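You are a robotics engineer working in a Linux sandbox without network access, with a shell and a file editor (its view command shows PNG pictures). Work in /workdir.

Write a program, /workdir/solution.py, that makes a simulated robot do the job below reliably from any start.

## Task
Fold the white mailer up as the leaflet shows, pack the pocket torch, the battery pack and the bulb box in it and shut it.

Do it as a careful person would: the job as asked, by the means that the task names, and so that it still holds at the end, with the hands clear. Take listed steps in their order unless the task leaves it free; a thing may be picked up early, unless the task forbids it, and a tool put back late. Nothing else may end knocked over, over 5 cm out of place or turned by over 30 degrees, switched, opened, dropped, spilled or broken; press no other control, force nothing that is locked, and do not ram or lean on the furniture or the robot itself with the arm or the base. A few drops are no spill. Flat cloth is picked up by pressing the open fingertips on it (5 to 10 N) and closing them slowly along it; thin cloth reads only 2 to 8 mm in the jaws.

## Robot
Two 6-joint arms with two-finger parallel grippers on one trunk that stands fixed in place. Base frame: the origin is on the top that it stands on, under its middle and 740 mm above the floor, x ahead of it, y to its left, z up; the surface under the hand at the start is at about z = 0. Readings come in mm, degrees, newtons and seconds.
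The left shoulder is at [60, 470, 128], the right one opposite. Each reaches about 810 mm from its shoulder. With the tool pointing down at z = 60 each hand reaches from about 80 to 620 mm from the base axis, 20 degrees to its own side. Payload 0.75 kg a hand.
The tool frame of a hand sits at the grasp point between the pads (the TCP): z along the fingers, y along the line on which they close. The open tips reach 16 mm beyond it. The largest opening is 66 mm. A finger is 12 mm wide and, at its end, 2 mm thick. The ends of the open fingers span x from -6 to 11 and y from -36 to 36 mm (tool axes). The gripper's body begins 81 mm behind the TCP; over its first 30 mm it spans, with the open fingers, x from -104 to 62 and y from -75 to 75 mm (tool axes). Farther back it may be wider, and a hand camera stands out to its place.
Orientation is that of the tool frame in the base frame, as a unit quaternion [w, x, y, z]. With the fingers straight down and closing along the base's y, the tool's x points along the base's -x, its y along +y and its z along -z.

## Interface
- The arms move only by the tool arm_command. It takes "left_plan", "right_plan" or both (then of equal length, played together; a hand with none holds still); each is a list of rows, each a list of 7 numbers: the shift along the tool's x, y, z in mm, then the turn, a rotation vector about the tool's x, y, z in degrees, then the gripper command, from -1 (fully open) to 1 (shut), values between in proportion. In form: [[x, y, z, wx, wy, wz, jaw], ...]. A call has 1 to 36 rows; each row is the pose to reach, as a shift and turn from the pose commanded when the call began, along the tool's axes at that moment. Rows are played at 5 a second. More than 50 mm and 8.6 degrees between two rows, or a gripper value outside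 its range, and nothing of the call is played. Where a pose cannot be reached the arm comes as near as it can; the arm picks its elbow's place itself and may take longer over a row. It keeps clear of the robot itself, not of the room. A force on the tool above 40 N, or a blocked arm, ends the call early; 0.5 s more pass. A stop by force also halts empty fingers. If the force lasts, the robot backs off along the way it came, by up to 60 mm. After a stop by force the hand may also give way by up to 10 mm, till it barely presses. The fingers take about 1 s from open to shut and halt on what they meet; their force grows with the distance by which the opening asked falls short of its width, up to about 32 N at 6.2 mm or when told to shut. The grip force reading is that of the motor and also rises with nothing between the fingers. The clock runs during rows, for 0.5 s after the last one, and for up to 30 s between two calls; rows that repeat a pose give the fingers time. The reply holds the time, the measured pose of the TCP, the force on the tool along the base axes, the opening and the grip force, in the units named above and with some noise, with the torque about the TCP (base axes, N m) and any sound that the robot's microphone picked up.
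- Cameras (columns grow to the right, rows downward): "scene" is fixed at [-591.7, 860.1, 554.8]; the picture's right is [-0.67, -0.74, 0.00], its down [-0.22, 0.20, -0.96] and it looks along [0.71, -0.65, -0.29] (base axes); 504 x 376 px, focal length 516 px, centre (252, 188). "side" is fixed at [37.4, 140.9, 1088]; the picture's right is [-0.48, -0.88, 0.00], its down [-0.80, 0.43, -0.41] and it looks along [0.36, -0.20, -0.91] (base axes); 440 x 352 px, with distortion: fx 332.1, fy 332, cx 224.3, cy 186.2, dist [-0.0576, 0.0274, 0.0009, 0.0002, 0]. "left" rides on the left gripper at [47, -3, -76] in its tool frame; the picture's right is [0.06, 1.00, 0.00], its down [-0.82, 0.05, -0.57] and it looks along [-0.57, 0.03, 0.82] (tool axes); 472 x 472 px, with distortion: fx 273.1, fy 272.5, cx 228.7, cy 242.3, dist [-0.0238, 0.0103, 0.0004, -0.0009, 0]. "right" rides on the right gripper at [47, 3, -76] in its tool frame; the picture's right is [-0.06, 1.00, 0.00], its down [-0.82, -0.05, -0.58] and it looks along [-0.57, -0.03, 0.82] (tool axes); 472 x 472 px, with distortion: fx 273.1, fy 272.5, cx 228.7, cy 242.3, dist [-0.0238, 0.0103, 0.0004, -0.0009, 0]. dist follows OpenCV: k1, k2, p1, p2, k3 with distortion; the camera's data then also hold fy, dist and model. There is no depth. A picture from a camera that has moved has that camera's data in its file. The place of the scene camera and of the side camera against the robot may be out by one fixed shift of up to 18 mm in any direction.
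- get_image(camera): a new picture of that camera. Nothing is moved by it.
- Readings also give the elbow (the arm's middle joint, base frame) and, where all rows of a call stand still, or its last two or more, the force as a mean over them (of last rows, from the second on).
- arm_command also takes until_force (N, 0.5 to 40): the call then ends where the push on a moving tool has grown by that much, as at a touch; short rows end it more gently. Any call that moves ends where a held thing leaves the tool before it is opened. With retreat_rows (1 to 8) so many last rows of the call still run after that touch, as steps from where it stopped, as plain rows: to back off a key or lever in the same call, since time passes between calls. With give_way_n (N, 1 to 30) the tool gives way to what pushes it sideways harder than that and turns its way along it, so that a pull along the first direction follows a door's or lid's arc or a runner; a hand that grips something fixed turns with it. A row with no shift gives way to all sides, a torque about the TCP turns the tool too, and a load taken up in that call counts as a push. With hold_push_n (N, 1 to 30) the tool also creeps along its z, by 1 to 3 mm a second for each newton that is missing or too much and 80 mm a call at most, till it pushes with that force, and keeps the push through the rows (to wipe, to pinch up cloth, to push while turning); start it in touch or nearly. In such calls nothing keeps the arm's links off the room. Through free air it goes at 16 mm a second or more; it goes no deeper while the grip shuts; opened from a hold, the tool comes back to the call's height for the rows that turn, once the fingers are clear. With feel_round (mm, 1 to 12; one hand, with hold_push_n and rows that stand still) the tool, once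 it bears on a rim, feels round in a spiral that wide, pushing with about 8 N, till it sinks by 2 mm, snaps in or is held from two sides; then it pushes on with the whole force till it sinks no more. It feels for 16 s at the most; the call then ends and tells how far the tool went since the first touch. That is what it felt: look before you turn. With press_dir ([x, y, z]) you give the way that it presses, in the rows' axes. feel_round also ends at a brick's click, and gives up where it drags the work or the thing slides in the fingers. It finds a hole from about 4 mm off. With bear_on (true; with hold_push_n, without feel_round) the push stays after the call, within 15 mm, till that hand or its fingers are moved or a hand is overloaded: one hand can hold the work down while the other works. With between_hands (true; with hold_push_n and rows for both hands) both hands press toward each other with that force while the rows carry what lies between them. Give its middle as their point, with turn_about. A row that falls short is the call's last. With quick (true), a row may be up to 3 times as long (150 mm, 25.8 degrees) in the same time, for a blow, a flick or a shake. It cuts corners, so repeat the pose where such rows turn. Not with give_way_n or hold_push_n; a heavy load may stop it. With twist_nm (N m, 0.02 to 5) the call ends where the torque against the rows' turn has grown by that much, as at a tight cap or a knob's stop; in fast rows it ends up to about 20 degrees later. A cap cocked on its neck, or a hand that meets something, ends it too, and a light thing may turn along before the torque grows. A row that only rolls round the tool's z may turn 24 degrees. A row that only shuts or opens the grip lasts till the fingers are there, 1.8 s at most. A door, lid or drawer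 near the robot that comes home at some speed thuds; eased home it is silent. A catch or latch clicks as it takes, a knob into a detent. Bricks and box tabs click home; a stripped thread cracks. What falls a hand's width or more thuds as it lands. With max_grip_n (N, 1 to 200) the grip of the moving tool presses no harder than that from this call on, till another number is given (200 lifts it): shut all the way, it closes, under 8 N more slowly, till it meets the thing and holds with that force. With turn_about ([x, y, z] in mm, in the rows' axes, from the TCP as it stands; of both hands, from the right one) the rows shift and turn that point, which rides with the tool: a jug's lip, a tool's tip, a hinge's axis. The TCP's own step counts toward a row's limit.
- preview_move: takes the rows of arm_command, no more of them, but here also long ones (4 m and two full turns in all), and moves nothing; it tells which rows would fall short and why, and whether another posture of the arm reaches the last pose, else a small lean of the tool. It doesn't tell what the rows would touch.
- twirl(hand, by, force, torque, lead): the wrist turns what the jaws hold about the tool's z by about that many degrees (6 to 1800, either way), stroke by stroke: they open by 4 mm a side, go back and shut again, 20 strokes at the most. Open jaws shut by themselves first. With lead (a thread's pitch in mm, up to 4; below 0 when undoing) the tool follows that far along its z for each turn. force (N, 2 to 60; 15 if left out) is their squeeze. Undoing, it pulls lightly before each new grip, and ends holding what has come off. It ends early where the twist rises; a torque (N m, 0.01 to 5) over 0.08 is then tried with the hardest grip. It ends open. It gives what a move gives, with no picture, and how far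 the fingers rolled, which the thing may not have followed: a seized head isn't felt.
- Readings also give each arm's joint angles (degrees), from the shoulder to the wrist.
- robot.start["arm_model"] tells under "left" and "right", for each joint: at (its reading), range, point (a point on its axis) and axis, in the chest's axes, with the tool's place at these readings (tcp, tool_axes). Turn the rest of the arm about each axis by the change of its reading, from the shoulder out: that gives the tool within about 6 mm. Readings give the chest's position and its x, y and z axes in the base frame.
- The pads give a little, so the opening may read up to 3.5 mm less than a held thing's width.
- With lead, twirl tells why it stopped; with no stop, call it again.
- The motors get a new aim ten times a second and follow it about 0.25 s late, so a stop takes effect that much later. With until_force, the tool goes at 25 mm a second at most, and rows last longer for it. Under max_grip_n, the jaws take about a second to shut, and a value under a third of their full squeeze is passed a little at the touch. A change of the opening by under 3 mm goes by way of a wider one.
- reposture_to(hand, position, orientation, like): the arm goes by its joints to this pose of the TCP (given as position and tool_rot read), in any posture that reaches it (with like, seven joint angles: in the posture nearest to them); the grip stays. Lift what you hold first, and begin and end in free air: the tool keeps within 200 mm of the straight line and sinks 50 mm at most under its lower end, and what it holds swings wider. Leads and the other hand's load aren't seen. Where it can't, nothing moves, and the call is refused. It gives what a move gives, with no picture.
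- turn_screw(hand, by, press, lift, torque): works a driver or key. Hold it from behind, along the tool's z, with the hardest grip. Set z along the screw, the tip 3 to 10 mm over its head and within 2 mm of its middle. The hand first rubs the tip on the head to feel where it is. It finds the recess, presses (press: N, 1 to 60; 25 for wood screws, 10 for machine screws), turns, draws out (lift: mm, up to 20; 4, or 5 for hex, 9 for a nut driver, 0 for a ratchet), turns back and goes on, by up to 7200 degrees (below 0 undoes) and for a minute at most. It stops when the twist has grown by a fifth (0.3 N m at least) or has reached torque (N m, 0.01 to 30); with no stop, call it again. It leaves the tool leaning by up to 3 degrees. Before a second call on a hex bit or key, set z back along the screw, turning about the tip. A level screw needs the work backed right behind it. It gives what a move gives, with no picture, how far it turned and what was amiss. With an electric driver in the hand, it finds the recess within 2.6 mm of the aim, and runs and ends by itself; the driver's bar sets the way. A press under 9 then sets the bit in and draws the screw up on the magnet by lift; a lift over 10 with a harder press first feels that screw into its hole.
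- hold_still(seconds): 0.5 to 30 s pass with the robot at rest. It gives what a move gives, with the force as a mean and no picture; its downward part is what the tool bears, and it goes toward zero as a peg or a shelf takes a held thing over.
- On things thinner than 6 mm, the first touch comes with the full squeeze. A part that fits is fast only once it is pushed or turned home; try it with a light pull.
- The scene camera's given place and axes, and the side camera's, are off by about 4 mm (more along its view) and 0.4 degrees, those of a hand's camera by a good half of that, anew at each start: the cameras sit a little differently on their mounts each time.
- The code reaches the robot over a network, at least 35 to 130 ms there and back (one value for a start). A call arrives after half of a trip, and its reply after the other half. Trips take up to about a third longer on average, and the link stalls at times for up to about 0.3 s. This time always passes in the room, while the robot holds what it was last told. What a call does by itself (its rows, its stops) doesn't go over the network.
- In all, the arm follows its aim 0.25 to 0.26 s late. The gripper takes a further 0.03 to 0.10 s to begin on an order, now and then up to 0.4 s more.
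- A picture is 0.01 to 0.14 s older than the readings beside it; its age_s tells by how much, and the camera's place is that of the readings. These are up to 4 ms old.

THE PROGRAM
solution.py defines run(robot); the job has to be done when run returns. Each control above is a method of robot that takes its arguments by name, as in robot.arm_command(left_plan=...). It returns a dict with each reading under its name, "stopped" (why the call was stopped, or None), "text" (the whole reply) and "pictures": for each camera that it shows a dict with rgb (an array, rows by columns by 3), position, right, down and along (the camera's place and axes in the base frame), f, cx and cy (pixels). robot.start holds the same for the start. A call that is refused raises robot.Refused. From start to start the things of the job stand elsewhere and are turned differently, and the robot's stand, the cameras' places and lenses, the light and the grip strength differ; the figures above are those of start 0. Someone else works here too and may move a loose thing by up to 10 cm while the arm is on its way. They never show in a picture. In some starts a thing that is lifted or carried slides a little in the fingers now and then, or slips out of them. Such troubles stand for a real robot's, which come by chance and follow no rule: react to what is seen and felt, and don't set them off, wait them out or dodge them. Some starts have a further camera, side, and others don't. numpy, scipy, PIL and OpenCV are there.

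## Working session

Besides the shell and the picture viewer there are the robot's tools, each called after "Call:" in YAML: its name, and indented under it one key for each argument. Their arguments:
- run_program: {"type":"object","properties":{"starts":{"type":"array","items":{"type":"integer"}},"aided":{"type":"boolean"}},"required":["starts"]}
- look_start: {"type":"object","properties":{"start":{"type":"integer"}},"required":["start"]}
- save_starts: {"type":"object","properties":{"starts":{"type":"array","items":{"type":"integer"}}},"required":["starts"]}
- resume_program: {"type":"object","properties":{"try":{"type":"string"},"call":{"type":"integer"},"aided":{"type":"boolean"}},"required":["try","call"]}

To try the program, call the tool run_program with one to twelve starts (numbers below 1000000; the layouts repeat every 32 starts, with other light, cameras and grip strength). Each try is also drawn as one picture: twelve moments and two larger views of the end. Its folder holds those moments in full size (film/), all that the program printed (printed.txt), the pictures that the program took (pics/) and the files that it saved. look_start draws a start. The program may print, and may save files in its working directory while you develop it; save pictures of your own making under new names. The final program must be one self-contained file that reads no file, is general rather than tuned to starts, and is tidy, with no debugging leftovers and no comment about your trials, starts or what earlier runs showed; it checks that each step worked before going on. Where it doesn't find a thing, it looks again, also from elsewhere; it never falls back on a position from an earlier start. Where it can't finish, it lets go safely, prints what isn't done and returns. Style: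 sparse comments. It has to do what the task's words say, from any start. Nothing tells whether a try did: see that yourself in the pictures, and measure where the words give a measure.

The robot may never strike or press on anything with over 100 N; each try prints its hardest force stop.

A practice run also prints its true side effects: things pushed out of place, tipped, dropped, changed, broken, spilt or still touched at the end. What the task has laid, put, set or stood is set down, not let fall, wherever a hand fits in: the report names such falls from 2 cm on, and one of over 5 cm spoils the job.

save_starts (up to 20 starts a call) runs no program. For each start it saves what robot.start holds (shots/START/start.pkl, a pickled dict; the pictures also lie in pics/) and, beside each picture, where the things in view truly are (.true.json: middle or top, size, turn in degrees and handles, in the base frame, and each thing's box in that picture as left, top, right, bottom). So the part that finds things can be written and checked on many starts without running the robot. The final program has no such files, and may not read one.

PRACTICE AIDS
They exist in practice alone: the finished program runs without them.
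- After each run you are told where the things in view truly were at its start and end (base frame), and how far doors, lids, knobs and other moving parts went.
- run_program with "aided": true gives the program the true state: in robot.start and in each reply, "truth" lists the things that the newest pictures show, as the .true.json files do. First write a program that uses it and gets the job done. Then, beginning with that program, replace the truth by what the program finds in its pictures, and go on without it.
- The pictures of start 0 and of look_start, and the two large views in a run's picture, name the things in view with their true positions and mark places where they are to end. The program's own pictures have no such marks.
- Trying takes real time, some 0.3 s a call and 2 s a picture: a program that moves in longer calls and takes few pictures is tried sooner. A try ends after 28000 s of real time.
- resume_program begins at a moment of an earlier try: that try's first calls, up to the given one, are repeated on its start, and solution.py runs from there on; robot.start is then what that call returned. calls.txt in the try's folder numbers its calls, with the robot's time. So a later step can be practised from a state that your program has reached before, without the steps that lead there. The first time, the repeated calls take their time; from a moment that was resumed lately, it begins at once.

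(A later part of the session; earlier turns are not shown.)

```bash
cd /workdir; cat src/g_job.py
```

```text
# ---------------------------------------------------------------- the job

FRONT = ['front', 'front ear+', 'front ear-']
BACK = ['back', 'back ear+', 'back ear-', 'lid', *LID_FLAPS]
WALLS = {'front': (), 'back': ()}
# where the hands reach best for the long walls, the side walls, the packing, the left wing and the lid
FOR_WALLS, FOR_SIDES = planar(218, -118, 0), planar(290, -90, 90)
FOR_PACKING = {'left': planar(290, 20, 90), 'right': planar(290, -50, 90)}
FOR_WING, FOR_LID = planar(310, -20, 90), planar(310, 45, 90)
# place in the mailer, the hand's tilt away from the lid, its rolls, and its turn against the item
PACKING = {TORCH: ((12, 22), 26, (90, -90), 0), BATTERY: ((22, -20), 3, (180,), 90), BULB: ((-38, -16), 3, (180,), 0)}


class Job(Hands):
    def prise(self, arm, name, length, along, peak=40):
        """Raises a flat flap: one fingertip stands on its crease, the other pinches its cut edge and lifts it."""
        def plan(finger):
            H = self.M @ crease(name, self.angles)
            return [H @ tool(aim(180, tilt - a, 90 * finger), [anchor, along, z], w, finger) for a, z, w in track]

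        wide = min(66, length + 5.5)
        anchor = length - wide + 5
        lifting = (0, 0, 0, 0, 0, 2, 5, 8, 8, 8, 12, 16, 20, *np.linspace(20, peak, 6), *[peak] * 12)
        track = [(0, 25, wide), (0, .5, wide), (0, .5, wide - 3), *[(a, .5, wide - 6) for a in lifting]]
        for tilt in (2.6, 3.2, 2, 2.6, 3.6):
            if self.bent(name) > 9.5:
                return
            poses = self.work(arm, plan, (1, -1), wide, [name])
            self.move(arm, *poses[:2], mm=6)
            self.bear(arm, 8)
            self.follow(arm, poses[2:9], openings=[45] * 7, max_grip_n=6)
            self.note(f'pinched {arm.width}')
            for arm.press, squeeze, stage in ((14, 6, poses[9:11]), (20, 8, poses[11:16]), (20, 10, poses[16:])):
                self.follow(arm, stage, max_grip_n=squeeze)
                self.note(f'prising {arm.width}')
            self.note(f'prised {arm.width}')
            self.grip(arm, wide, max_grip_n=200)
            arm.press = 0
            self.move(arm, raised(poses[-1], 20), raised(poses[0], 45), degrees=8)
            self.settle(arm, 3)
            fit = self.weigh(self.picture(arm), [(self.M, self.angles)], {name: (12, 24)}, (12, 12, 4), WIDE[1:])
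            self.adopt(fit, [name])
        need(self.bent(name) > 9.5, f'the {name} flap does not come up')

    def sweep(self, arm, track, moving, turns=(0,), rolls=(90, -90), leans=(0,), holder=None):
        """Poses that take a fingertip along a track of (point, crease frame, tilt, opening).

        The hand points against the frame's z, tilted toward its crease; a negative opening names the leading finger."""
        def plan(variant):
            turn, roll, lean = variant
            leaning = rot(EY * lean * sin(roll))
            return [self.M @ tool(H[:3, :3] @ aim(180 + turn, tilt, roll) @ leaning, point, w, -sin(roll))
                    for point, H, tilt, w in track]

        return self.work(arm, plan, list(itertools.product(turns, rolls, leans)), abs(track[0][3]), moving, holder)

    def wedge(self, name, bent, radius, along, tilt, play=0):
        """A row of a track that squeezes a flap toward its parent, with a fingertip behind each."""
        angles = {**self.angles, **bent}
        H, point = crease(name, angles), on_flap(name, angles, radius, along)
        return point, H, tilt, -np.clip((apply(inv(H), point)[2] + 2.5 + play) / sin(tilt), 0, 66)

    def arc(self, name, along, rows, opening=0):
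        H = crease(name, self.angles)
        return [(on_flap(name, {**self.angles, name: a}, r, along), H, tilt, opening) for a, r, tilt in rows]

    def lay_out(self):
        """Sets aside the items that are in the way and slides the blank to where both hands reach it."""
        walls_up = folded({'front': 90, 'back': 90}, GRID_PANEL, GRID_AT)[::2]
        later = [(blend(FOR_WALLS, FOR_SIDES, t), walls_up, 22 + 8 * t) for t in np.linspace(0, 1, 9)]
        later.append((FOR_WALLS, GRID_AT[::2], 30))
        for _ in range(11):
            self.park(self.left)
            self.survey(self.right)
            steps, places = self.way_to(FOR_WALLS)
            swept = later + [(M, GRID_AT[::2], 18) for M in places]
            keep_off = np.concatenate([np.c_[apply(M, P), np.full(len(P), margin)] for M, P, margin in swept])
            for name in ITEMS:
                self.put_aside(name, keep_off)
            self.note(f'view steps {steps.ravel()}')
            if alike(self.M, FOR_WALLS, 14, 5):
                return
            step = steps.sum(0) * [1, 1, 0] if abs(steps[1, 2]) < 4 else steps[0] if norm(steps[0]) > 15 else steps[1]
            self.park(self.left)
            self.slide(step / np.ceil(max(1, abs(step[2]) / 85)) * (1, 1, 1.15))
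            self.failures = 0
        need(alike(self.M, FOR_WALLS, 35, 10), 'the blank does not get to its place')

    def fold_front(self):
        arm, holder = self.right, self.left
        self.park(holder)
        self.survey(arm, {'front': (20, 55, 88)})
        if self.bent('front') < 80:
            self.prise(arm, 'front', 62.5, 40)
            rows = [(25, 85, 45), (0, 75, 45), (3, 53, 45)] + [(a, 53 - a / 25, 45) for a in (*range(15, 151, 15), 154)]
            holding = [(15, 38, -90)], [{'front': a} for a in (60, 120, 150)]
            poses = self.sweep(arm, self.arc('front', 30, rows), FRONT, (0, 20, -20), holder=holding)
            self.move(arm, *poses[:3], mm=6)
            self.move(arm, *poses[3:], mm=10)
            self.call('hold_still', seconds=10)
            self.note('over')
            self.move(arm, *poses[:5:-1], raised(poses[0], 50), mm=15)
            self.angles.update({'front': 88, 'front ear+': -12, 'front ear-': -12})
            self.note('front done#')
            self.lift_off(holder)
            self.park(holder)
            self.survey(arm, {'front': (20, 55), 'front ear+': (), 'front ear-': ()})
        need(self.bent('front') > 78, 'the front wall does not stay up')

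    def fold_back(self):
        arm, holder = self.left, self.right
        spots = [(-185, -12, 30), (-185, -12, 0), (-185, -12, 60), (180, -12, 150)]
        holding = spots, [{'back': a} for a in range(30, 151, 20)]
        self.park(holder)
        self.survey(arm, {'back': (35, 70, 88), 'tuck': (20,)})
        if self.bent('back') < 45:
            self.prise(arm, 'tuck', 56.8, 0)
            rows = [(10, 240, 40), (0, 230, 40), (2, 205, 40)]
            rows += [(a, 204, max(40, 10 + a / 3)) for a in range(10, 141, 10)]
            poses = self.sweep(arm, self.arc('back', -20, rows, 66), BACK, (0, 20, -20), holder=holding)
            self.move(arm, *poses[:3], mm=6)
            self.move(arm, *poses[3:], mm=15, rest=12)
            self.note('over')
            self.move(arm, *poses[:10:-1], pose(None, self.M[:3, :3] @ [0, 170, 5]) @ poses[11], mm=15)
            self.angles['back'], holding = 70, None
            self.note('raised#')
        if self.bent('back') < 80:
            rows = [(35, 110, 55), (50, 50, 55)] + [(a, 50 - a / 40, 55) for a in (*range(60, 151, 15), 154)]
            poses = self.sweep(arm, self.arc('back', -45, rows), BACK, (0, 15, -15), holder=holding)
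            self.move(arm, *poses, mm=8)
            self.insist(arm, poses[-1])
            self.call('hold_still', seconds=10)
            self.note('dwelt')
            self.move(arm, *poses[:2:-1], poses[0], mm=12)
            self.angles['back'] = 88
            self.note('back done#')
            self.lift_off(holder)
            self.park(arm)
            self.survey(holder, {'back': (35, 65), 'lid': (), 'tuck': ()})
            self.angles.update(back=self.bent('back') + .6 * self.bent('lid'), lid=0)
        need(self.bent('back') > 78, 'the back wall does not stay up')

    def bring(self, side, wall, goal):
        self.seize(side, wall, None if alike(self.M, goal) else goal)

    def fold_ears(self, side):
        arm, H = self.hands[side], crease('outer' + MARK[side], {})
        names = [f'{wall} ear{MARK[side]}' for wall in ('back', 'front')]
        self.bring(-side, 'front', FOR_SIDES)
        self.survey(arm, {**WALLS, **dict.fromkeys(names, (0, 45, 85))})
        for name, way, twist in zip(names, (side, -side), (22, 10)):
            if self.bent(name) > 65:
                continue
            track = [(on_flap(name, {**self.angles, name: a}, 38, 17 * way, 5),
                      H @ planar(0, 0, -way * np.interp(a, (0, 150), (-5, twist))), 52, 0)
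                     for a in (-50, *range(-30, 136, 15), 153)]
            track.insert(0, (track[0][0] + [55 * side, 0, 40], *track[0][1:]))
            poses = self.sweep(arm, track, [name], (0, 10, -10), (90, -90, 180))
            self.move(arm, *poses, mm=8, rest=18)
            self.note('ear over')
            self.move(arm, *poses[:8:-1], back(poses[9], 50), mm=15)
            self.angles[name] = 86
            self.note('ear done#')
        self.survey(arm, {**WALLS, **dict.fromkeys(names, (0, 45))})
        need(min(map(self.bent, names)) > 60, 'an ear does not stay in')

    def upright(self, arm, side):
        """Takes the lid by a wing and brings the back wall upright."""
        def plan(variant):
            leans = (self.bent('back') + 90) / 2, 94
            A, B = (self.across('lid', {'back': a}, 55, -100 * side, *variant) for a in leans)
            return [back(A, 65), A, B, back(B, 70)]

        poses = self.work(arm, plan, list(itertools.product(-side * np.array([45, 60, 75]), (1, -1))), 66)
        self.move(arm, *poses[:3], openings=[66, 66, 6], mm=8, rest=6)
        self.grip(arm, 50)
        self.move(arm, poses[3], mm=20)
        self.angles['back'] = 88
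        self.note('upright')
        self.survey(arm, WALLS)

    def fold_side(self, side):
        """Raises a side wall and rolls its inner half over, between the fingers, till the tabs are in their slots."""
        def row(wall, top, flap, radius, tilt, opening):
            point = on_flap(inner, {outer: wall, rim: top, inner: flap}, radius, -20 * side)
            return point, H, tilt, -(min(66, (90.5 - side * point[0]) / cos(tilt)) if opening is None else opening)

        arm = self.hands[side]
        names = outer, rim, inner = [part + MARK[side] for part in ('outer', 'rim', 'inner')]
        H, begun = crease(outer, {}), {outer: (0, 55, 90), rim: (0, 55, 80), inner: (15, 60, 100)}
        self.seize(-side, 'front' if side < 0 else 'outer')
        self.survey(arm, {**WALLS, **(begun if self.bent(inner) > 9.5 else {})})
        lower = [row(*r, None) for r in ((90, 95, 40, 31, 32), (90, 90, 55, 42, 24), (90, 85, 72, 47, 17))]
        lower += [(np.array([side * (90.3 - w * cos(tilt) / 2), -20, 15 + w * sin(tilt) / 2]), H, tilt, 0)
                  for tilt, w in ((15, 20), (7, 14), (0, 10), (-6, 10), (0, 26))]
        if self.bent(rim) + self.bent(inner) > 60:
            rows = [(25, 95, 55), (30, 54, 55), (50, 50, 55), (70, 50, 55), (90, 48, 52), (90, 32, 42)]
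            track = self.arc(outer, -20 * side, rows, 66) + lower
            poses = self.sweep(arm, track, names)
            self.move(arm, *poses[:6], mm=6)
        else:
            if side < 0 and self.bent('back') < 87:
                self.upright(arm, side)
            self.prise(arm, inner, 60.7, -15 * side, 36)
            rise = [(0, 0, 25, 85, 40, 0), (0, 0, 0, 75, 40, 0), (0, 0, 3, 51, 40, 0), (0, 0, 20, 50, 40, 0),
                    (12, 8, 24, 49, 40, 0), *[(wall, 8, 26, 49, 42, 0) for wall in (25, 40, 55, 70, 82, 93)]]
            leave = [(wall, 0, 10, 49, 48, 0) for wall in (70, 45, 20)]
            roll = [(20, 3, 15, 8, 52, 0), (40, 3, 15, 8, 52, 0), (55, 3, 15, 8, 48, 20), (70, 3, 15, 8, 44, 50),
                    (88, 3, 15, 8, 40, 66), (89, 25, 18, 9, 40, 66), (88, 50, 20, 11, 40, 66),
                    (88, 75, 22, 14, 40, 66), (88, 100, 25, 19, 40, 66)]
            track = [row(*r) for r in rise + leave + roll] + lower
            poses = self.sweep(arm, track, names)
            self.move(arm, *poses[:11], mm=8, rest=12)
            self.angles[outer], self.clicks = 55, 0
            self.move(arm, *poses[11:15], mm=12)
            self.move(arm, *poses[15:19], openings=[0, 20, 50, 66], mm=7)
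            self.move(arm, *poses[19:23], mm=4, rest=15)
            self.angles.update({rim: 55, inner: 35})
        self.note('rim')
        self.move(arm, *poses[-8:-5], openings=[-r[3] for r in lower[:3]], mm=5)
        self.note('rolled')
        self.angles.update({outer: 90, rim: 80, inner: 100})
        self.seat(arm, poses[-5:-1], poses[-1])
        self.angles.update(dict.fromkeys([*names, 'front', 'back ear' + MARK[side], 'front ear' + MARK[side]], 90))

    def seat(self, arm, rocking, astride):
        """Squeezes a side wall and rocks the hand: one way lifts the tabs over the floor, the other sinks them."""
        for _ in range(8):
            start = astride if arm.width > 11 else rocking[0]
            self.grip(arm, 26)
            self.move(arm, start, mm=5)
            self.grip(arm, 0, max_grip_n=200)
            self.note(f'squeezed {arm.width}')
            self.move(arm, *(rocking if arm.width > 11 else rocking[1:]), mm=3, degrees=2.5)
            self.note(f'turn {arm.width}')
            if self.clicks >= 2:
                break
        self.grip(arm, 26)
        self.move(arm, rocking[2], raised(rocking[2], 90), mm=15)
        self.note('side done#')
        need(self.clicks >= 2, 'the tabs of a side wall do not click home')

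    def put_in(self, name):
        def plan(roll):
            T = self.M @ tool(aim(90, tilt, roll) @ rot(EY * arm.lean), [x, y + tilt / 10, CARD + 4.5 + tilt / 12])
            return [back(T, 90), T]

        (x, y), tilt, rolls, turn = PACKING[name]
        self.release(self.right)
        arm = self.holder(name)
        if arm:
            self.park(arm)
            self.survey(self.other(arm), {'lid': ()})
        if not (arm and arm.ready and alike(self.M, FOR_PACKING[arm.name], 45, 20)):
            self.put_aside(name, self.footprint())
            arm = self.nearer(self.seek(name)[:3, 3])
            if not alike(self.M, FOR_PACKING[arm.name]):
                self.seize(-1, 'outer', FOR_PACKING[arm.name])
            self.release(self.right)
            self.park(self.other(arm))
            self.survey(arm, {'lid': ()})
        arm = self.pick(name, turn)
        self.set_down(arm, self.work(arm, plan, rolls, None)[1], 90)
        self.inside.add(name)
        self.note('put#')

    def pack(self):
        def within(place):
            return np.all(np.abs(apply(inv(self.M), place[:3, 3])[:2]) < (78, 52))

        for name in PACKING:
            if name not in self.inside:
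                self.put_in(name)
        self.park(self.left)
        view = self.survey(self.right, tilts=(4, 9)).view
        for name in PACKING:
            if not any(within(place) for _, place in view.find(name, CARD)):
                self.note(f'view unseen {name}')
                if self.search(name) and not within(self.items[name]):
                    self.inside.remove(name)
        need(len(self.inside) == len(PACKING), 'an item lies outside the mailer')

    def twist(self, arm, name, steps, radius, along, leans, rest):
        """Takes a flap between the fingers and turns it through the steps (lid, flap); the last two ease it back."""
        def plan(variant):
            way = [self.across(name, {'lid': lid, name: flap}, radius, along, *variant) for lid, flap in steps]
            return [back(way[0], 85), *way, back(way[-1], 85)]

        steps = [(self.bent('lid'), self.bent(name)), *steps]
        poses = self.work(arm, plan, list(itertools.product(leans, (1, -1))), 46, [name] + ['lid'] * (name == 'tuck'))
        self.move(arm, *poses[:2], mm=10)
        self.grip(arm, 0, max_grip_n=200)
        self.move(arm, *poses[2:-3], mm=7, rest=rest)
        self.note(f'{name} twisted {arm.width}#')
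        held = 1 < arm.width < 4
        self.move(arm, *poses[-3:-1], mm=10, degrees=6)
        self.grip(arm, 36)
        self.move(arm, poses[-1], mm=15)
        self.note(f'{name} left')
        need(held, f'the {arm.name} hand has lost the flap')
        self.angles[name] = steps[-1][1]
        self.survey(arm, {'lid': (14,), name: ()})

    def bend_tuck(self):
        self.bring(1, 'outer', FOR_LID)
        self.survey(self.right, {'lid': (14,), 'tuck': (20, 56)})
        if self.bent('tuck') < 48:
            steps = [(-4, 40), (-8, 52), (-11, 65), (-13, 80), (-15, 95), (-16, 106), (-6, 80), (3, 58)]
            self.twist(self.right, 'tuck', steps, 11, 0, (40, 50), 20)
        need(self.bent('tuck') > 45, 'the tuck flap does not stay bent')

    def fold_wing(self, side):
        """Bends a wing half way, as pushing on a flat one would only tip the lid, then squeezes it onto the lid."""
        arm, name = self.hands[side], 'wing' + MARK[side]
        self.bring(-side, 'outer', FOR_WING if side > 0 else FOR_LID)
        self.bear(self.other(arm), 8)
        self.survey(arm, {'lid': (14,), name: (0, 45, 95) if self.failures else ()})
        if self.bent(name) < 25:
            steps = [(self.bent('lid'), a) for a in (25, 45, 65, 84, 64, 42)]
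            self.twist(arm, name, steps, 15, 56 * side, side * np.array([20, 35, 50]), 8)
        need(self.bent(name) > 25, 'a wing does not stay bent')
        if self.bent(name) < 88:
            first = min(60, self.bent(name)) - 20
            track = [self.wedge(name, {name: a}, 43, 55 * side, min(120, 180 - a / 2), np.interp(a, (80, 120), (10, 0)))
                     for a in (first, *np.linspace(first, 100, 5), 120, 140, 160, 168)]
            track[0] = (track[0][0] + track[0][1][:3, :3] @ [45, 0, -25], *track[0][1:])
            poses = self.sweep(arm, track, [name], leans=side * np.array([15, 30, 42]))
            openings = [abs(r[3]) for r in track]
            self.move(arm, *poses[1:], openings=openings[1:], mm=7)
            self.note('wing over')
            self.call('hold_still', seconds=5)
            self.move(arm, *poses[-2:3:-1], openings=openings[-2:3:-1], mm=15)
            self.move(arm, back(poses[4], 60), mm=15)
            self.angles[name] = 95
            self.note('wing done#')
            self.survey(arm, {'lid': (14,), name: (0, 45, 65, 80)})
        need(self.bent(name) > 87, 'a wing does not stay folded')

    def lower_lid(self):
        """Creases the lid by pushing down on the tuck flap; a push on the lid itself would slide the mailer."""
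        arm = self.right
        self.release(self.left)
        self.park(self.left)
        self.survey(arm, {'lid': (15, 30), 'tuck': ()})
        if self.bent('lid') < 20:
            start = self.bent('lid') + self.bent('back') - 90
            shapes = [{}, {}, {'tuck': 70}]
            shapes += [{'back': 90, 'lid': max(a, start), 'tuck': 80} for a in (8, 20, 32, 43, 53)]
            shapes = [{**self.angles, **shape} for shape in shapes]
            track = [(on_flap('tuck', a, 20, 0), crease('tuck', a), 105 + .8 * a.get('lid', 0), 0) for a in shapes]
            track[0] = (track[0][0] + [0, 25, 40], *track[0][1:])
            poses = self.sweep(arm, track, ['lid', *LID_FLAPS], leans=(0, 15, 30))
            self.move(arm, *poses[1:], mm=6, rest=15)
            self.note('lid over#')
            self.move(arm, *poses[-2:3:-1], raised(poses[4], 45), mm=12)
            self.angles.update(back=86, lid=30)
            self.note('lid left#')
            self.survey(arm, {'lid': (0, 15), 'tuck': ()})
        need(self.bent('lid') > 17, 'the lid does not stay bent')

    def prop(self, arm):
        """Stands the open fingers against the back wall, so that the mailer cannot slide away."""
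        def plan(variant):
            T = self.M @ tool(rot(EY * variant[0]) @ aim(-90, *variant[1:]), [0, 60, 32])
            return [back(T, 45), T]

        self.move(arm, *self.work(arm, plan, list(itertools.product((0, 20, 35), (45, 55), (0, 180))), 66), mm=6)
        self.note('propped')

    def check_lid(self, arm):
        """The tuck flap has to be in and the lid down: one that stands ajar hides the front wall's cut edge."""
        steep, slant = (self.survey(arm, {'lid': (5, 30, 55)}, (tilt,)) for tilt in (20, 42))
        need(self.bent('lid') > 72 and min(steep.stray, slant.stray) < .08, 'the lid does not stay shut')
        edge = apply(self.M, grid(range(-70, 71, 4), range(-58, -46)) + 64 * EZ)
        self.note(f'view edge {slant.view.under(slant.view.maps[2] * (slant.view.robot == 0), edge).max(1).mean():.2f}')
        shown = slant.view.under(slant.view.maps[2] * (slant.view.robot == 0), edge)
        need(shown.max(1).mean() > .16, 'the lid stands ajar')

    def shut(self):
        """Squeezes the tuck flap toward the lid, steers it in behind the front wall and presses the lid down."""
        arm = self.right
        self.park(self.left)
        self.survey(arm, {'lid': (30, 50, 70, 88), 'tuck': (57, 95)} if self.failures else {'lid': ()})
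        if self.failures < 3:
            self.prop(self.left)
            self.survey(arm, {'lid': (), 'tuck': ()})
        start, track = self.bent('lid') + self.bent('back') - 90, []
        if start < 58 or self.bent('tuck') < 75:
            steps = [(0, 80), (0, 100), (20, 114)]
            steps += [(lid, 122 + 3 * self.failures) for lid in (26, 28, 40, 50, 58, 64, 69)]
            track = [self.wedge('tuck', {}, 33, 0, 118)] * 2
            for lid, tuck in steps:
                angles = {'back': 90, 'lid': max(lid, min(start, 48)), 'tuck': tuck}
                track.append(self.wedge('tuck', angles, 33, 0, 124 + 5 * (lid > 50)))
        for lid, tilt in ((72, 150), (78, 160), (84, 168), (90, 170), (93, 170)):
            angles = {'back': 90, 'lid': lid}
            track.append((on_flap('lid', angles, 67, 0, 2.5), crease('tuck', angles), tilt, 62))
        track[0] = (track[0][0] + track[0][1][:3, :3] @ [28, 0, -35], *track[0][1:])
        poses = self.sweep(arm, track, ['lid', *LID_FLAPS], leans=(0, 15, 30, 45))
        lag, propped = np.zeros(3), self.left.at
        for i in range(1, len(poses)):
            to_come = len(poses) - 1 - i
            lag *= min(1, (26 if to_come > 4 else 12) / (norm(lag) + .01))
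            lag[:2] *= to_come != 4
            T = pose(None, (self.left.at - propped)[:3, 3]) @ poses[i]
            self.move(arm, pose(None, lag) @ T, openings=[abs(track[i][3])], mm=7, degrees=3)
            short = (T - arm.at)[:3, 3]
            need(to_come not in (5, 6) or short[2] > -8, 'the tuck flap has landed on the front wall')
            # the push eases off once the flap has given way: bent too far, it would not hold the lid down
            lag[:2] *= np.interp(short @ (self.M @ track[i][1])[:3, 0], (-6, 1), (1, 0)) if to_come > 4 else 1
            lag += .7 * short * (i > 1 and to_come > 1)
            self.note(f'shut {i} w{arm.width}' + '#' * (i in (7, 11)))
        self.bear(arm, 8)
        self.call('hold_still', seconds=30)
        above = (arm.at - poses[-1])[2, 3]
        self.note(f'above {above:.1f}')
        self.lift_off(arm)
        self.angles.update(back=90, lid=90, tuck=90)
        self.move(self.left, back(self.left.goal, 45))
        self.park(self.left)
        self.note('shut done#')
        self.check_lid(arm)
        need(above < 8, 'the lid does not go down')

    def finish(self):
        self.recover()
        for arm in self.arms:
            if arm.holds:
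                self.put_aside(arm.holds, self.footprint())
            self.park(arm)

    def steps(self):
        return [('finding the things', self.take_stock), ('laying the blank ready', self.lay_out),
                ('the front wall', self.fold_front), ('the back wall', self.fold_back),
                ('the left ears', lambda: self.fold_ears(1)), ('the right ears', lambda: self.fold_ears(-1)),
                ('the right wall', lambda: self.fold_side(-1)), ('the left wall', lambda: self.fold_side(1)),
                ('packing', self.pack), ('the left wing', lambda: self.fold_wing(1)), ('the tuck flap', self.bend_tuck),
                ('the right wing', lambda: self.fold_wing(-1)), ('the lid', self.lower_lid), ('shutting', self.shut)]

    def do(self):
        steps, troubles = self.steps(), 0
        while steps and self.failures < 5 and troubles < 30:
            try:
                self.note(f'STEP {steps[0][0]}')
                steps[0][1]()
                steps, self.failures = steps[1:], 0
            except (Trouble, ValueError, self.robot.Refused) as trouble:
                print(f'At {steps[0][0]}: {trouble}')
                self.note(f'TROUBLE {trouble}#')
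                self.failures, troubles = self.failures + 1, troubles + 1
                self.recover()
        undone = ', '.join(what for what, _ in steps)
        print(f'Not done: {undone}' if undone else 'The mailer is folded, packed and shut.')
        try:
            self.finish()
        except (Trouble, self.robot.Refused) as trouble:
            print(f'At taking the hands away: {trouble}')


def run(robot):
    Job(robot).do()
```

View /workdir/runs/090_start626/film.png

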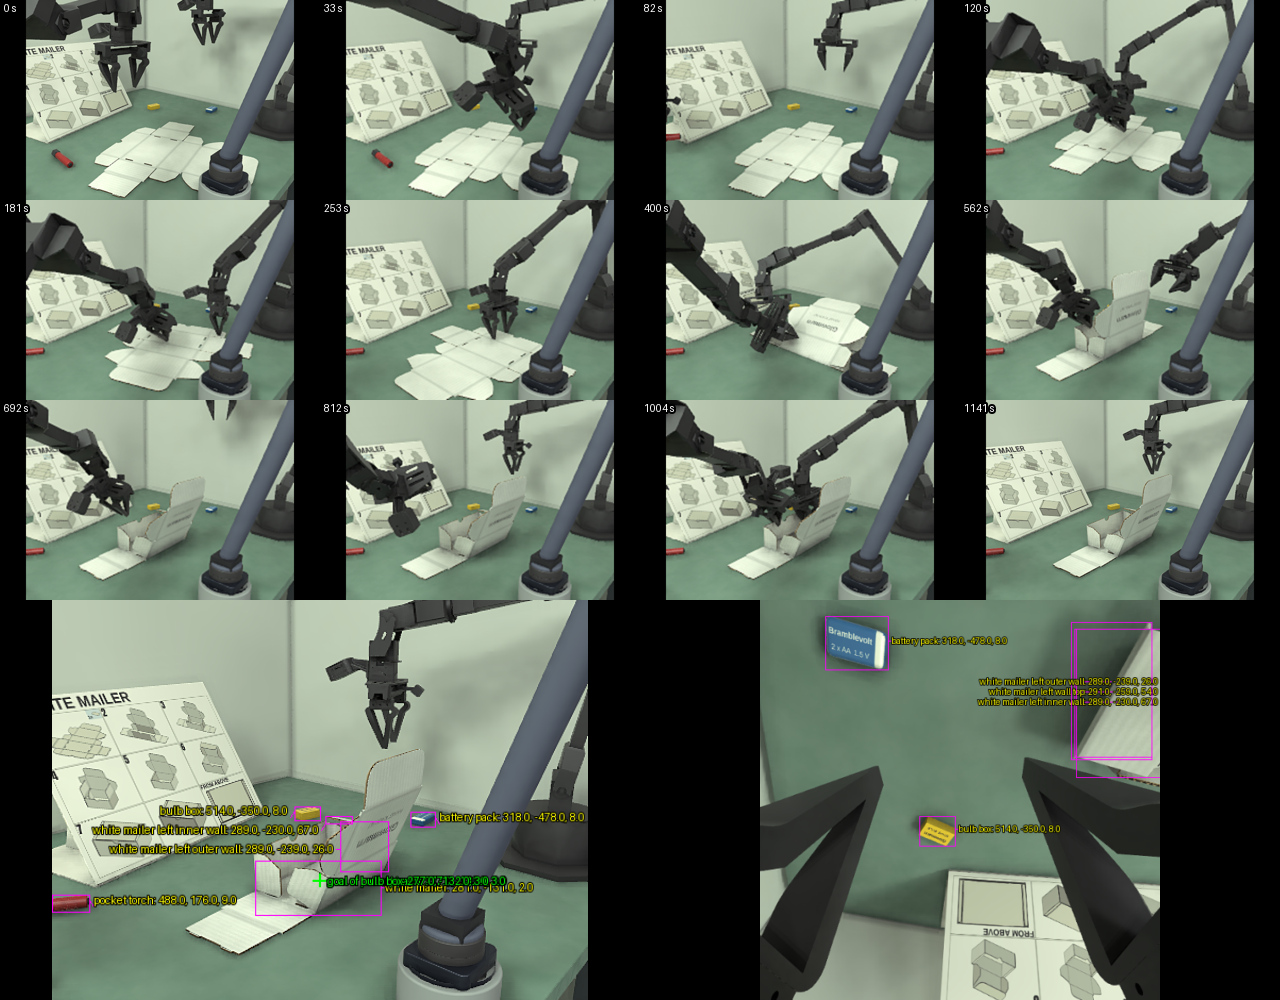

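```bash
cd /workdir; ls runs/090_start626/pics | grep png | tr '\n' ' '; echo; grep -n "" runs/090_start626/calls.txt | awk 'NR>=1' | grep -n -i "get_image" | cut -c1-100 | tail -60; cat dev/pp.py
```

```text
000_left.png 000_right.png 000_scene.png 000_side.png 001_scene.png 004_right.png 007_right.png 009_right.png 011_right.png 014_right.png 016_right.png 020_left.png 022_left.png 025_left.png 028_left.png 032_left.png 035_left.png 038_right.png 040_right.png 043_right.png 049_left.png 063_left.png 068_left.png 092_right.png 101_right.png 111_left.png 120_right.png 134_right.png 143_left.png 152_right.png 166_right.png 175_left.png 181_right.png 193_right.png 199_right.png 207_right.png 209_right.png 212_right.png 222_right.png 230_left.png 238_right.png 250_right.png 254_left.png 260_left.png 270_left.png 276_right.png 285_left.png 295_left.png 308_right.png 312_right.png 320_right.png 325_left.png 331_left.png 338_left.png 345_left.png 351_left.png 356_left.png 361_right.png 365_right.png 371_right.png 377_right.png 380_right.png 386_right.png 393_right.png 396_right.png 406_right.png 410_right.png 465_left.png 468_left.png 473_left.png 477_right.png 480_right.png 532_left.png 537_left.png 541_right.png 544_right.png 595_left.png 603_left.png 607_right.png 610_right.png 661_left.png 667_left.png 671_right.png 674_right.png 
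84:84:84 111.3 s get_image
92:92:92 121.9 s get_image
100:100:100 128.9 s get_image
112:112:112 152.7 s get_image
120:120:120 163.5 s get_image
128:128:128 170.5 s get_image
140:140:140 194.0 s get_image
148:148:148 204.5 s get_image
154:154:154 209.4 s get_image
165:165:165 226.2 s get_image
170:170:170 231.8 s get_image
177:177:177 242.4 s get_image
179:179:179 244.3 s get_image
182:182:182 248.4 s get_image
191:191:191 263.2 s get_image
198:198:198 272.5 s get_image
206:206:206 279.5 s get_image
216:216:216 309.7 s get_image
219:219:219 315.4 s get_image
225:225:225 323.3 s get_image
234:234:234 338.6 s get_image
240:240:240 346.5 s get_image
248:248:248 353.5 s get_image
257:257:257 380.7 s get_image
269:269:269 414.3 s get_image
273:273:273 420.6 s get_image
280:280:280 429.5 s get_image
285:285:285 443.4 s get_image
290:290:290 451.5 s get_image
297:297:297 469.7 s get_image
303:303:303 488.9 s get_image
309:309:309 497.3 s get_image
314:314:314 502.9 s get_image
318:318:318 509.2 s get_image
322:322:322 516.8 s get_image
327:327:327 533.3 s get_image
333:333:333 552.0 s get_image
336:336:336 557.5 s get_image
341:341:341 562.8 s get_image
348:348:348 574.4 s get_image
351:351:351 578.6 s get_image
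360:360:360 593.5 s get_image
364:364:364 598.4 s get_image
416:416:416 703.0 s get_image
419:419:419 708.0 s get_image
424:424:424 713.6 s get_image
428:428:428 720.6 s get_image
431:431:431 725.6 s get_image
480:480:480 813.1 s get_image
485:485:485 820.1 s get_image
489:489:489 826.2 s get_image
492:492:492 831.0 s get_image
541:541:541 919.9 s get_image
549:549:549 932.3 s get_image
553:553:553 940.6 s get_image
556:556:556 946.0 s get_image
605:605:605 1036.8 s get_image
611:611:611 1044.0 s get_image
615:615:615 1050.9 s get_image
618:618:618 1055.5 s get_image
import cv2,numpy as np,glob,sys
run=glob.glob(f'/workdir/runs/{sys.argv[1]}*')[0]; w=int(sys.argv[3]); nc=int(sys.argv[4])
F=sorted(glob.glob(run+'/pics/*.png'),key=lambda p:int(p.split('/')[-1].split('_')[0])); ims=[]
for f in (eval('F'+sys.argv[2]) if sys.argv[2][0]=='[' else [f for f in F if f.split('/')[-1].split('_')[0] in sys.argv[2].split(',')]):
    im=cv2.resize(cv2.imread(f)[::-1,::-1].copy(),(w,w),interpolation=cv2.INTER_AREA); cv2.putText(im,f.split('/')[-1][:-4],(5,16),0,.5,(0,0,255),2); ims.append(im)
while len(ims)%nc: ims.append(ims[0]*0)
cv2.imwrite('/workdir/pics/b.png',np.vstack([np.hstack(ims[i:i+nc]) for i in range(0,len(ims),nc)]))
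```

```bash
cd /workdir; cat src/f_hands.py
```

```text
# ---------------------------------------------------------------- holding and moving things

BLANK = KDTree(GRID_AT[:, :2])


def on_flap(name, angles, radius, along, behind=3):
    """A point behind a flap's outer face, in the mailer's frame and clear of the table."""
    a = angles.get(name, 0)
    p = apply(crease(name, angles), [radius * cos(a) + behind * sin(a), along, radius * sin(a) - behind * cos(a)])
    return np.r_[p[:2], max(p[2], 4.5)]


class Hands(Eyes):
    def __init__(self, robot):
        super().__init__(robot)
        self.hands, self.inside = {1: self.left, -1: self.right}, set()

    def hold(self, arm, work, spots, changes, opening=66, force=18):
        """Presses the mailer down with both fingertips, out of the way of the other hand's work.

        A spot is (x, y, the way the hand points over the mailer)."""
        mate = self.other(arm)
        around = np.concatenate([self.card(*changes)] + [mate.spheres(q, 'all') for q in work])
        options = [tool(aim(azimuth, tilt, roll), [x, y, CARD + 5 * sin(tilt) - 1])
                   for (x, y, azimuth), tilt, roll in itertools.product(spots, (10, 20, 30, 40), (0, 180))]
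        k, path = self.choose(arm, [[self.M @ raised(T, 25), self.M @ T] for T in options], around, 'roots')
        self.note(f'work hold {np.array(spots[k // 8])} {k % 8 // 2 * 10 + 10} {k % 2 * 180} cost {self.cost:.0f}')
        self.go(arm, path[0], opening)
        self.settle(arm)
        self.look(arm)
        self.lean_on(arm, self.M @ options[k], force)

    def lift_off(self, arm):
        arm.press = 0
        self.move(arm, raised(arm.goal, 25))

    def work(self, arm, plan, variants, opening, moving=(), holder=None, fingers=None, costs=None):
        """Brings the hand to the start of the best variant of a plan, looks, and plans anew from there.

        A holder (spots, changes of the creases) has the other hand press the mailer down first."""
        mate = self.other(arm)
        other = mate.spheres(mate.q, 'all')
        if holder:
            x, y, azimuth = holder[0][0]
            T = self.M @ pose(aim(azimuth, 25), (x, y, 0))
            other = np.array([[*apply(T, -EZ * d), d * .55] for d in (25, 60, 115)])
        around = np.r_[self.card(but=moving), other]
        k, path = self.choose(arm, [plan(v) for v in variants], around, fingers, costs=costs)
        self.note(f'work {np.array(variants[k])} cost {self.cost:.0f}')
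        self.go(arm, path[0], opening)
        if holder:
            self.hold(mate, path, *holder)
        self.settle(arm)
        self.look(arm)
        return plan(variants[k])

    def across(self, name, bent, radius, along, lean, finger, inward=0):
        """Tool pose with a flap between the fingers, leaning along its crease."""
        angles = {**self.angles, **bent}
        P = self.M @ crease(name, angles) @ pose(rot(-EY * angles.get(name, 0)))
        return P @ tool(axes([-cos(lean), -sin(lean), 0], finger * EZ), [radius, along, inward])

    def seize(self, side, wall, goal=None):
        """Holds the mailer by the front or side wall at one end, slides it to any goal, and frees the other hand."""
        def plan(variant):
            T = self.across(name, {name: 90}, 43, along, *variant, inward)
            way = [T] + [blend(self.M, goal, t) @ inv(self.M) @ T for t in np.linspace(.1, 1, 10) if goal is not None]
            return [back(T, 55), *way, back(way[-1], 60)]

        arm = self.hands[side]
        name, along, leans, inward = (('front', 25 * side, (30 * side, 18 * side), 0) if wall == 'front' else
                                      ('outer' + MARK[side], -18 * side, (-30 * side, -15 * side, -42 * side), 3.3))
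        self.release(self.other(arm))
        if arm.holds == name and goal is None:
            return
        self.release(arm)
        self.park(self.other(arm))
        self.survey(arm)
        variants, card = list(itertools.product(leans, (1, -1))), self.card(wary=.04)
        room = [min(distance(carry(T, BODY), card) for T in plan(v)[:2]) for v in variants]
        costs = 2 * np.maximum(0, 20 - np.array(room)) + [6 * (lean == 18 * side) for lean, _ in variants]
        poses = self.work(arm, plan, variants, 30, PANELS, costs=costs)
        self.move(arm, *poses[:2], mm=10)
        self.grip(arm, 0, max_grip_n=22)
        arm.holds = name
        self.note(f'seized {arm.width}')
        need(abs(arm.width - 2.3 - 2 * inward) < 1.8 + inward / 2, f'the {arm.name} hand has missed the wall')
        if goal is not None:
            self.move(arm, *poses[2:-1], rest=2)
            self.M = goal
            self.note('carried#')

    def release(self, arm):
        if arm.holds in PANELS:
            arm.holds, arm.press = None, 0
            self.grip(arm, 26, max_grip_n=200)
            self.move(arm, back(arm.goal, 58), mm=20)

    def way_to(self, goal):
        """Places that take the flat blank to the goal: a shift, a turn about its middle and another shift."""
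        low = self.fixtures[self.fixtures[:, 2] <= 20]
        things = np.concatenate([low] + [item_spheres(*item) for item in self.items.items()])
        weight = np.where(np.arange(len(things)) < len(low), 1, .06)
        start, end = (np.r_[apply(M, CENTRE)[:2], yaw_of(M)] for M in (self.M, goal))

        def cost(way):
            knots = np.concatenate([np.linspace(a, b, 1 + int(norm((b - a) / (30, 30, 8))), endpoint=False)
                                    for a, b in zip(way, way[1:])])
            local = np.array([apply(inv(planar(*knot)), things[:, :3]) for knot in knots]) + CENTRE
            crowding = weight * np.maximum(0, 22 + things[:, 3] - BLANK.query(local[..., :2])[0])
            return crowding.max(1).sum() + len(knots) + 6 * np.any(way[1] != start), knots

        short, hubs = wrap(end[2] - start[2]), grid(range(215, 336, 20), range(-200, -59, 20)).reshape(-1, 3)[:, :2]
        hubs = [*hubs] + [start[:2]] * int(norm(hubs - start[:2], axis=1).min() < 25 or abs(short) < 4)
        turns = [short] + [short - 360 * np.sign(short)] * int(abs(short) > 110)
        way = min((np.array([start, [*hub, start[2]], [*hub, start[2] + turn], [*end[:2], start[2] + turn]])
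                   for hub in hubs for turn in turns), key=lambda way: cost(way)[0])
        return np.diff(way, axis=0), [planar(*knot) @ pose(None, -CENTRE) for knot in cost(way)[1]]

    def slide(self, step):
        """Shifts the flat blank under the right fingertips, or turns it about the left ones; the step is x, y, yaw."""
        def moved(t):
            return pose(None, np.r_[step[:2] * t, 0]) @ self.M @ about(CENTRE, EZ * step[2] * t)

        def plan(k):
            spot, tilt, roll = variants[k]
            spot = np.r_[spot, CARD - 1 + 4 * abs(sin(tilt))]
            points = [apply(moved(t), spot) for t in np.linspace(0, 1, 11)]
            ways = np.array([self.bearing(self.right, point) for point in points])
            rolls = roll + ways - ways[5] - step[2] * np.linspace(-.5, .5, 11)
            poses = [tool(aim(way, tilt, roll), point) for way, roll, point in zip(ways, rolls, points)]
            return [raised(poses[0], 25), *poses, raised(poses[-1], 25)]

        spots, holder = [CENTRE[:2]], None
        if step[2]:
            toward = self.bearing(self.left, self.M[:3, 3]) - yaw_of(self.M)
            behind = 30 * np.sign(step[2])      # the fingertips creep ahead over the card as it turns
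            spots = [(0, 245), (180, -behind), (-180, behind), *itertools.product((105, -105), (-80, 170))]
            spots = sorted(spots, key=lambda spot: max(apply(moved(t), [*spot, 0])[1] for t in (0, 1)))[:3]
            holder = [(*CENTRE[:2], toward + more) for more in (0, 30, -30)], [], 0, 3
        variants = list(itertools.product(spots, (0, 15, 30, -20), (0, 90, -90)))
        costs = [4 * (k // 12) + 3 * (variant[1] < 0) for k, variant in enumerate(variants)]
        poses = self.work(self.right, plan, range(len(variants)), 0, holder=holder, costs=costs)
        self.move(self.right, poses[0], raised(poses[1], 1), mm=6)
        self.bear(self.right, 10)
        self.right.press, self.right.drag = 12, .8
        push = np.interp(min(norm((T[:3, 3] - self.right.root)[:2]) for T in poses), (200, 380), (8, 14))
        self.play(self.right, self.right.line([poses[1]] * 3 + poses[2:-1], self.right.want, 6, 3),
                  hold_push_n=float(push), press_dir=(-poses[1][2, :3]).tolist())
        self.M = moved(1)
        self.note('slid')
        for arm in self.arms[0 if holder else 1:]:
            self.lift_off(arm)

    def holder(self, name):
        return next((arm for arm in self.arms if arm.holds == name), None)

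    def pick(self, name, turn=None):
        """Picks an item up, unless it is in a hand already, and gives that hand.

        A turn of 0 grips it across and one of 90 lengthwise; without a turn, any grip and a steeper lean will do."""
        def plan(turn, lean):
            low = 3.5 + max(0, abs(lean) - 24) / 8 - height / 2
            T = self.items[name] @ tool(aim(turn, 0) @ rot(EY * lean), [0, 0, low])
            return [back(T, 55), T]

        length, width, height = ITEMS[name][0]
        ready = turn is not None
        turns = (turn, turn + 180) if ready else range(0, 360, 90 if length < 60 else 180)
        grips = list(itertools.product(turns, (0, 12, 24) if ready else (0, 12, 24, 36, 46, -24, -36, -46)))
        costs = [abs(lean) * (1 if ready else .4) + turn % 180 / 20 for turn, lean in grips]
        for _ in range(7):
            if self.holder(name):
                return self.holder(name)
            arm = self.nearer(self.seek(name)[:3, 3])
            need(not ready or self.items[name][1, 3] > WALL + 84, f'the {name} lies too near the wall')
            mate = self.other(arm)
            self.park(mate)
            around = np.r_[self.card(), mate.spheres(mate.q, 'all')]
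            k, path = self.choose(arm, [plan(*grip) for grip in grips], around, 'roots', 90, costs)
            turn, arm.lean = grips[k]
            self.note(f'work grip {turn} {arm.lean} cost {self.cost:.0f}')
            self.go(arm, path[0], 66)
            self.settle(arm)
            if not self.spot(name, [self.picture(arm)]):
                continue
            self.note(f'item {name}')
            poses = min(plan(turn, arm.lean), plan(turn + 180, arm.lean), key=lambda p: gap(p[0], arm.goal)[1])
            if not alike(poses[0], arm.goal, 14, 14):
                continue
            span = length if turn % 180 else width
            opening = min(66, span + 24)
            self.move(arm, poses[0], back(poses[1], 20 + abs(arm.lean) / 3), openings=[66, opening])
            self.settle(arm)
            self.move(arm, poses[1], mm=5, rest=1)
            self.grip(arm, 0, max_grip_n=22)
            self.note(f'gripped {arm.width}')
            if -5 < arm.width - span < 4:
                arm.holds, arm.grasp, arm.ready = name, inv(self.items.pop(name)) @ poses[1], ready
                arm.load = item_spheres(name, inv(arm.grasp))
            else:
                self.grip(arm, opening, max_grip_n=200)
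            self.move(arm, raised(back(poses[1], 35), 10))
        raise Trouble(f'the {name} cannot be picked up')

    def set_down(self, arm, T, retreat):
        need(arm.width > 12, f'the {arm.holds} has slipped out')
        self.move(arm, back(T, 12), mm=10)
        self.settle(arm, 2)
        self.move(arm, T, mm=3, rest=2)
        self.note(f'down {arm.width}')
        arm.holds, arm.load = None, arm.load[:0]
        self.grip(arm, min(66, arm.width + 8), max_grip_n=200)
        self.move(arm, back(T, 15), mm=5)
        self.move(arm, back(T, retreat), mm=15)

    def put_aside(self, name, keep_off):
        """Takes an item that is in a hand, within the spheres, or by a shoulder or the wall to a bare spot nearby."""
        keep_off = np.r_[keep_off, [[*arm.root[:2], 0, 165] for arm in self.arms]]
        if not self.holder(name):
            place = self.seek(name)
            if distance(item_spheres(name, place), keep_off) > 0 and place[1, 3] > WALL + 88:
                return
        arm, (length, _, height) = self.pick(name), ITEMS[name][0]
        cells = grid(TABLE_X, TABLE_Y)[::3, ::3][(self.free > length / 2 + 20)[::3, ::3] & (TABLE_Y[::3] > WALL + 105)]
        around = np.concatenate([keep_off] + [item_spheres(*item) + [0, 0, 0, 25] for item in self.items.items()])
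        cells = cells[(cdist(cells, around[:, :3]) - around[:, 3]).min(1) > length / 2 + 16]
        cells = cells[np.argsort(norm(cells - arm.goal[:3, 3], axis=1))[:40]]
        need(len(cells), f'there is no room for the {name}')
        places = [raised(planar(*cell[:2], self.bearing(arm, cell) + turn), height / 2)
                  for cell in cells for turn in range(0, 360, 90)]
        k, path = self.choose(arm, [[raised(P @ arm.grasp, dz) for dz in (45, 1)] for P in places],
                              costs=np.arange(len(places)) / 40)
        self.go(arm, path[0])
        self.settle(arm)
        self.set_down(arm, raised(places[k] @ arm.grasp, 1), 55)
        self.items[name] = places[k]
        self.note(f'item {name}')

    def footprint(self):
        return np.c_[apply(self.M, folded(self.angles, GRID_PANEL, GRID_AT) * [1, 1, 0]), np.full(len(GRID_AT), 15)]

    def recover(self):
        """Lets go of the mailer and takes both hands off it; an item stays in the hand."""
        self.doubts = [{'back': a, 'lid': 0} for a in (45, 70, 90, 110)]
        for arm in self.arms:
            if arm.holds in PANELS or arm.width < 12:
                arm.holds, arm.load = None, arm.load[:0]
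            arm.press = 0
            for way in (back(arm.at, 55), raised(arm.at, 55), back(arm.at, 25)):
                try:
                    if not arm.holds:
                        self.grip(arm, min(66, arm.width + 16), max_grip_n=200)
                    if arm.at[2, 3] < 240:
                        self.move(arm, way)
                    break
                except (Trouble, self.robot.Refused):
                    continue
```

```bash
cd /workdir; python3 dev/pp.py 090_start626 '377,380,386,393,396,406,410,465,468,473,477,480' 380 4; sed -n 340,420p runs/090_start626/calls.txt | cut -c1-120 | awk '{printf "%s | ", $0} END {print ""}'
```

```text
340 562.7 s arm_command | 341 562.8 s get_image | 342 567.6 s arm_command | 343 569.0 s arm_command | 344 570.4 s arm_command | 345 572.3 s reposture_to | 346 573.2 s reposture_to | 347 574.3 s arm_command | 348 574.4 s get_image | 349 577.0 s reposture_to | 350 578.5 s reposture_to | 351 578.6 s get_image | 352 580.7 s arm_command | 353 581.5 s arm_command | 354 583.5 s arm_command | 355 584.5 s arm_command | 356 586.1 s arm_command | 357 590.4 s arm_command | 358 591.4 s arm_command | 359 593.4 s arm_command | 360 593.5 s get_image | 361 595.6 s arm_command | 362 597.3 s reposture_to | 363 598.3 s reposture_to | 364 598.4 s get_image | 365 606.6 s arm_command | 366 610.0 s arm_command | 367 614.6 s arm_command | 368 617.4 s arm_command | 369 623.5 s arm_command | 370 625.7 s arm_command | 371 627.0 s arm_command | 372 629.1 s arm_command | 373 630.1 s arm_command | 374 632.5 s arm_command | 375 633.5 s arm_command | 376 635.3 s arm_command | 377 636.5 s arm_command | 378 639.6 s arm_command | 379 640.6 s arm_command | 380 642.4 s arm_command | 381 644.1 s arm_command | 382 646.9 s arm_command | 383 647.9 s arm_command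 | 384 649.7 s arm_command | 385 650.7 s arm_command | 386 653.5 s arm_command | 387 654.5 s arm_command | 388 656.4 s arm_command | 389 657.4 s arm_command | 390 660.2 s arm_command | 391 661.2 s arm_command | 392 663.0 s arm_command | 393 664.5 s arm_command | 394 667.3 s arm_command | 395 668.3 s arm_command | 396 670.1 s arm_command | 397 671.4 s arm_command | 398 674.2 s arm_command | 399 675.2 s arm_command | 400 677.0 s arm_command | 401 678.7 s arm_command | 402 681.6 s arm_command | 403 682.6 s arm_command | 404 684.8 s arm_command | 405 686.0 s arm_command | 406 687.6 s arm_command | 407 688.6 s arm_command | 408 690.2 s arm_command | 409 692.5 s reposture_to | 410 694.0 s reposture_to | 411 695.2 s arm_command | 412 698.8 s reposture_to | 413 700.4 s reposture_to | 414 701.5 s reposture_to | 415 702.9 s arm_command | 416 703.0 s get_image | 417 706.8 s reposture_to | 418 708.0 s reposture_to | 419 708.0 s get_image | 420 710.1 s arm_command | 
```

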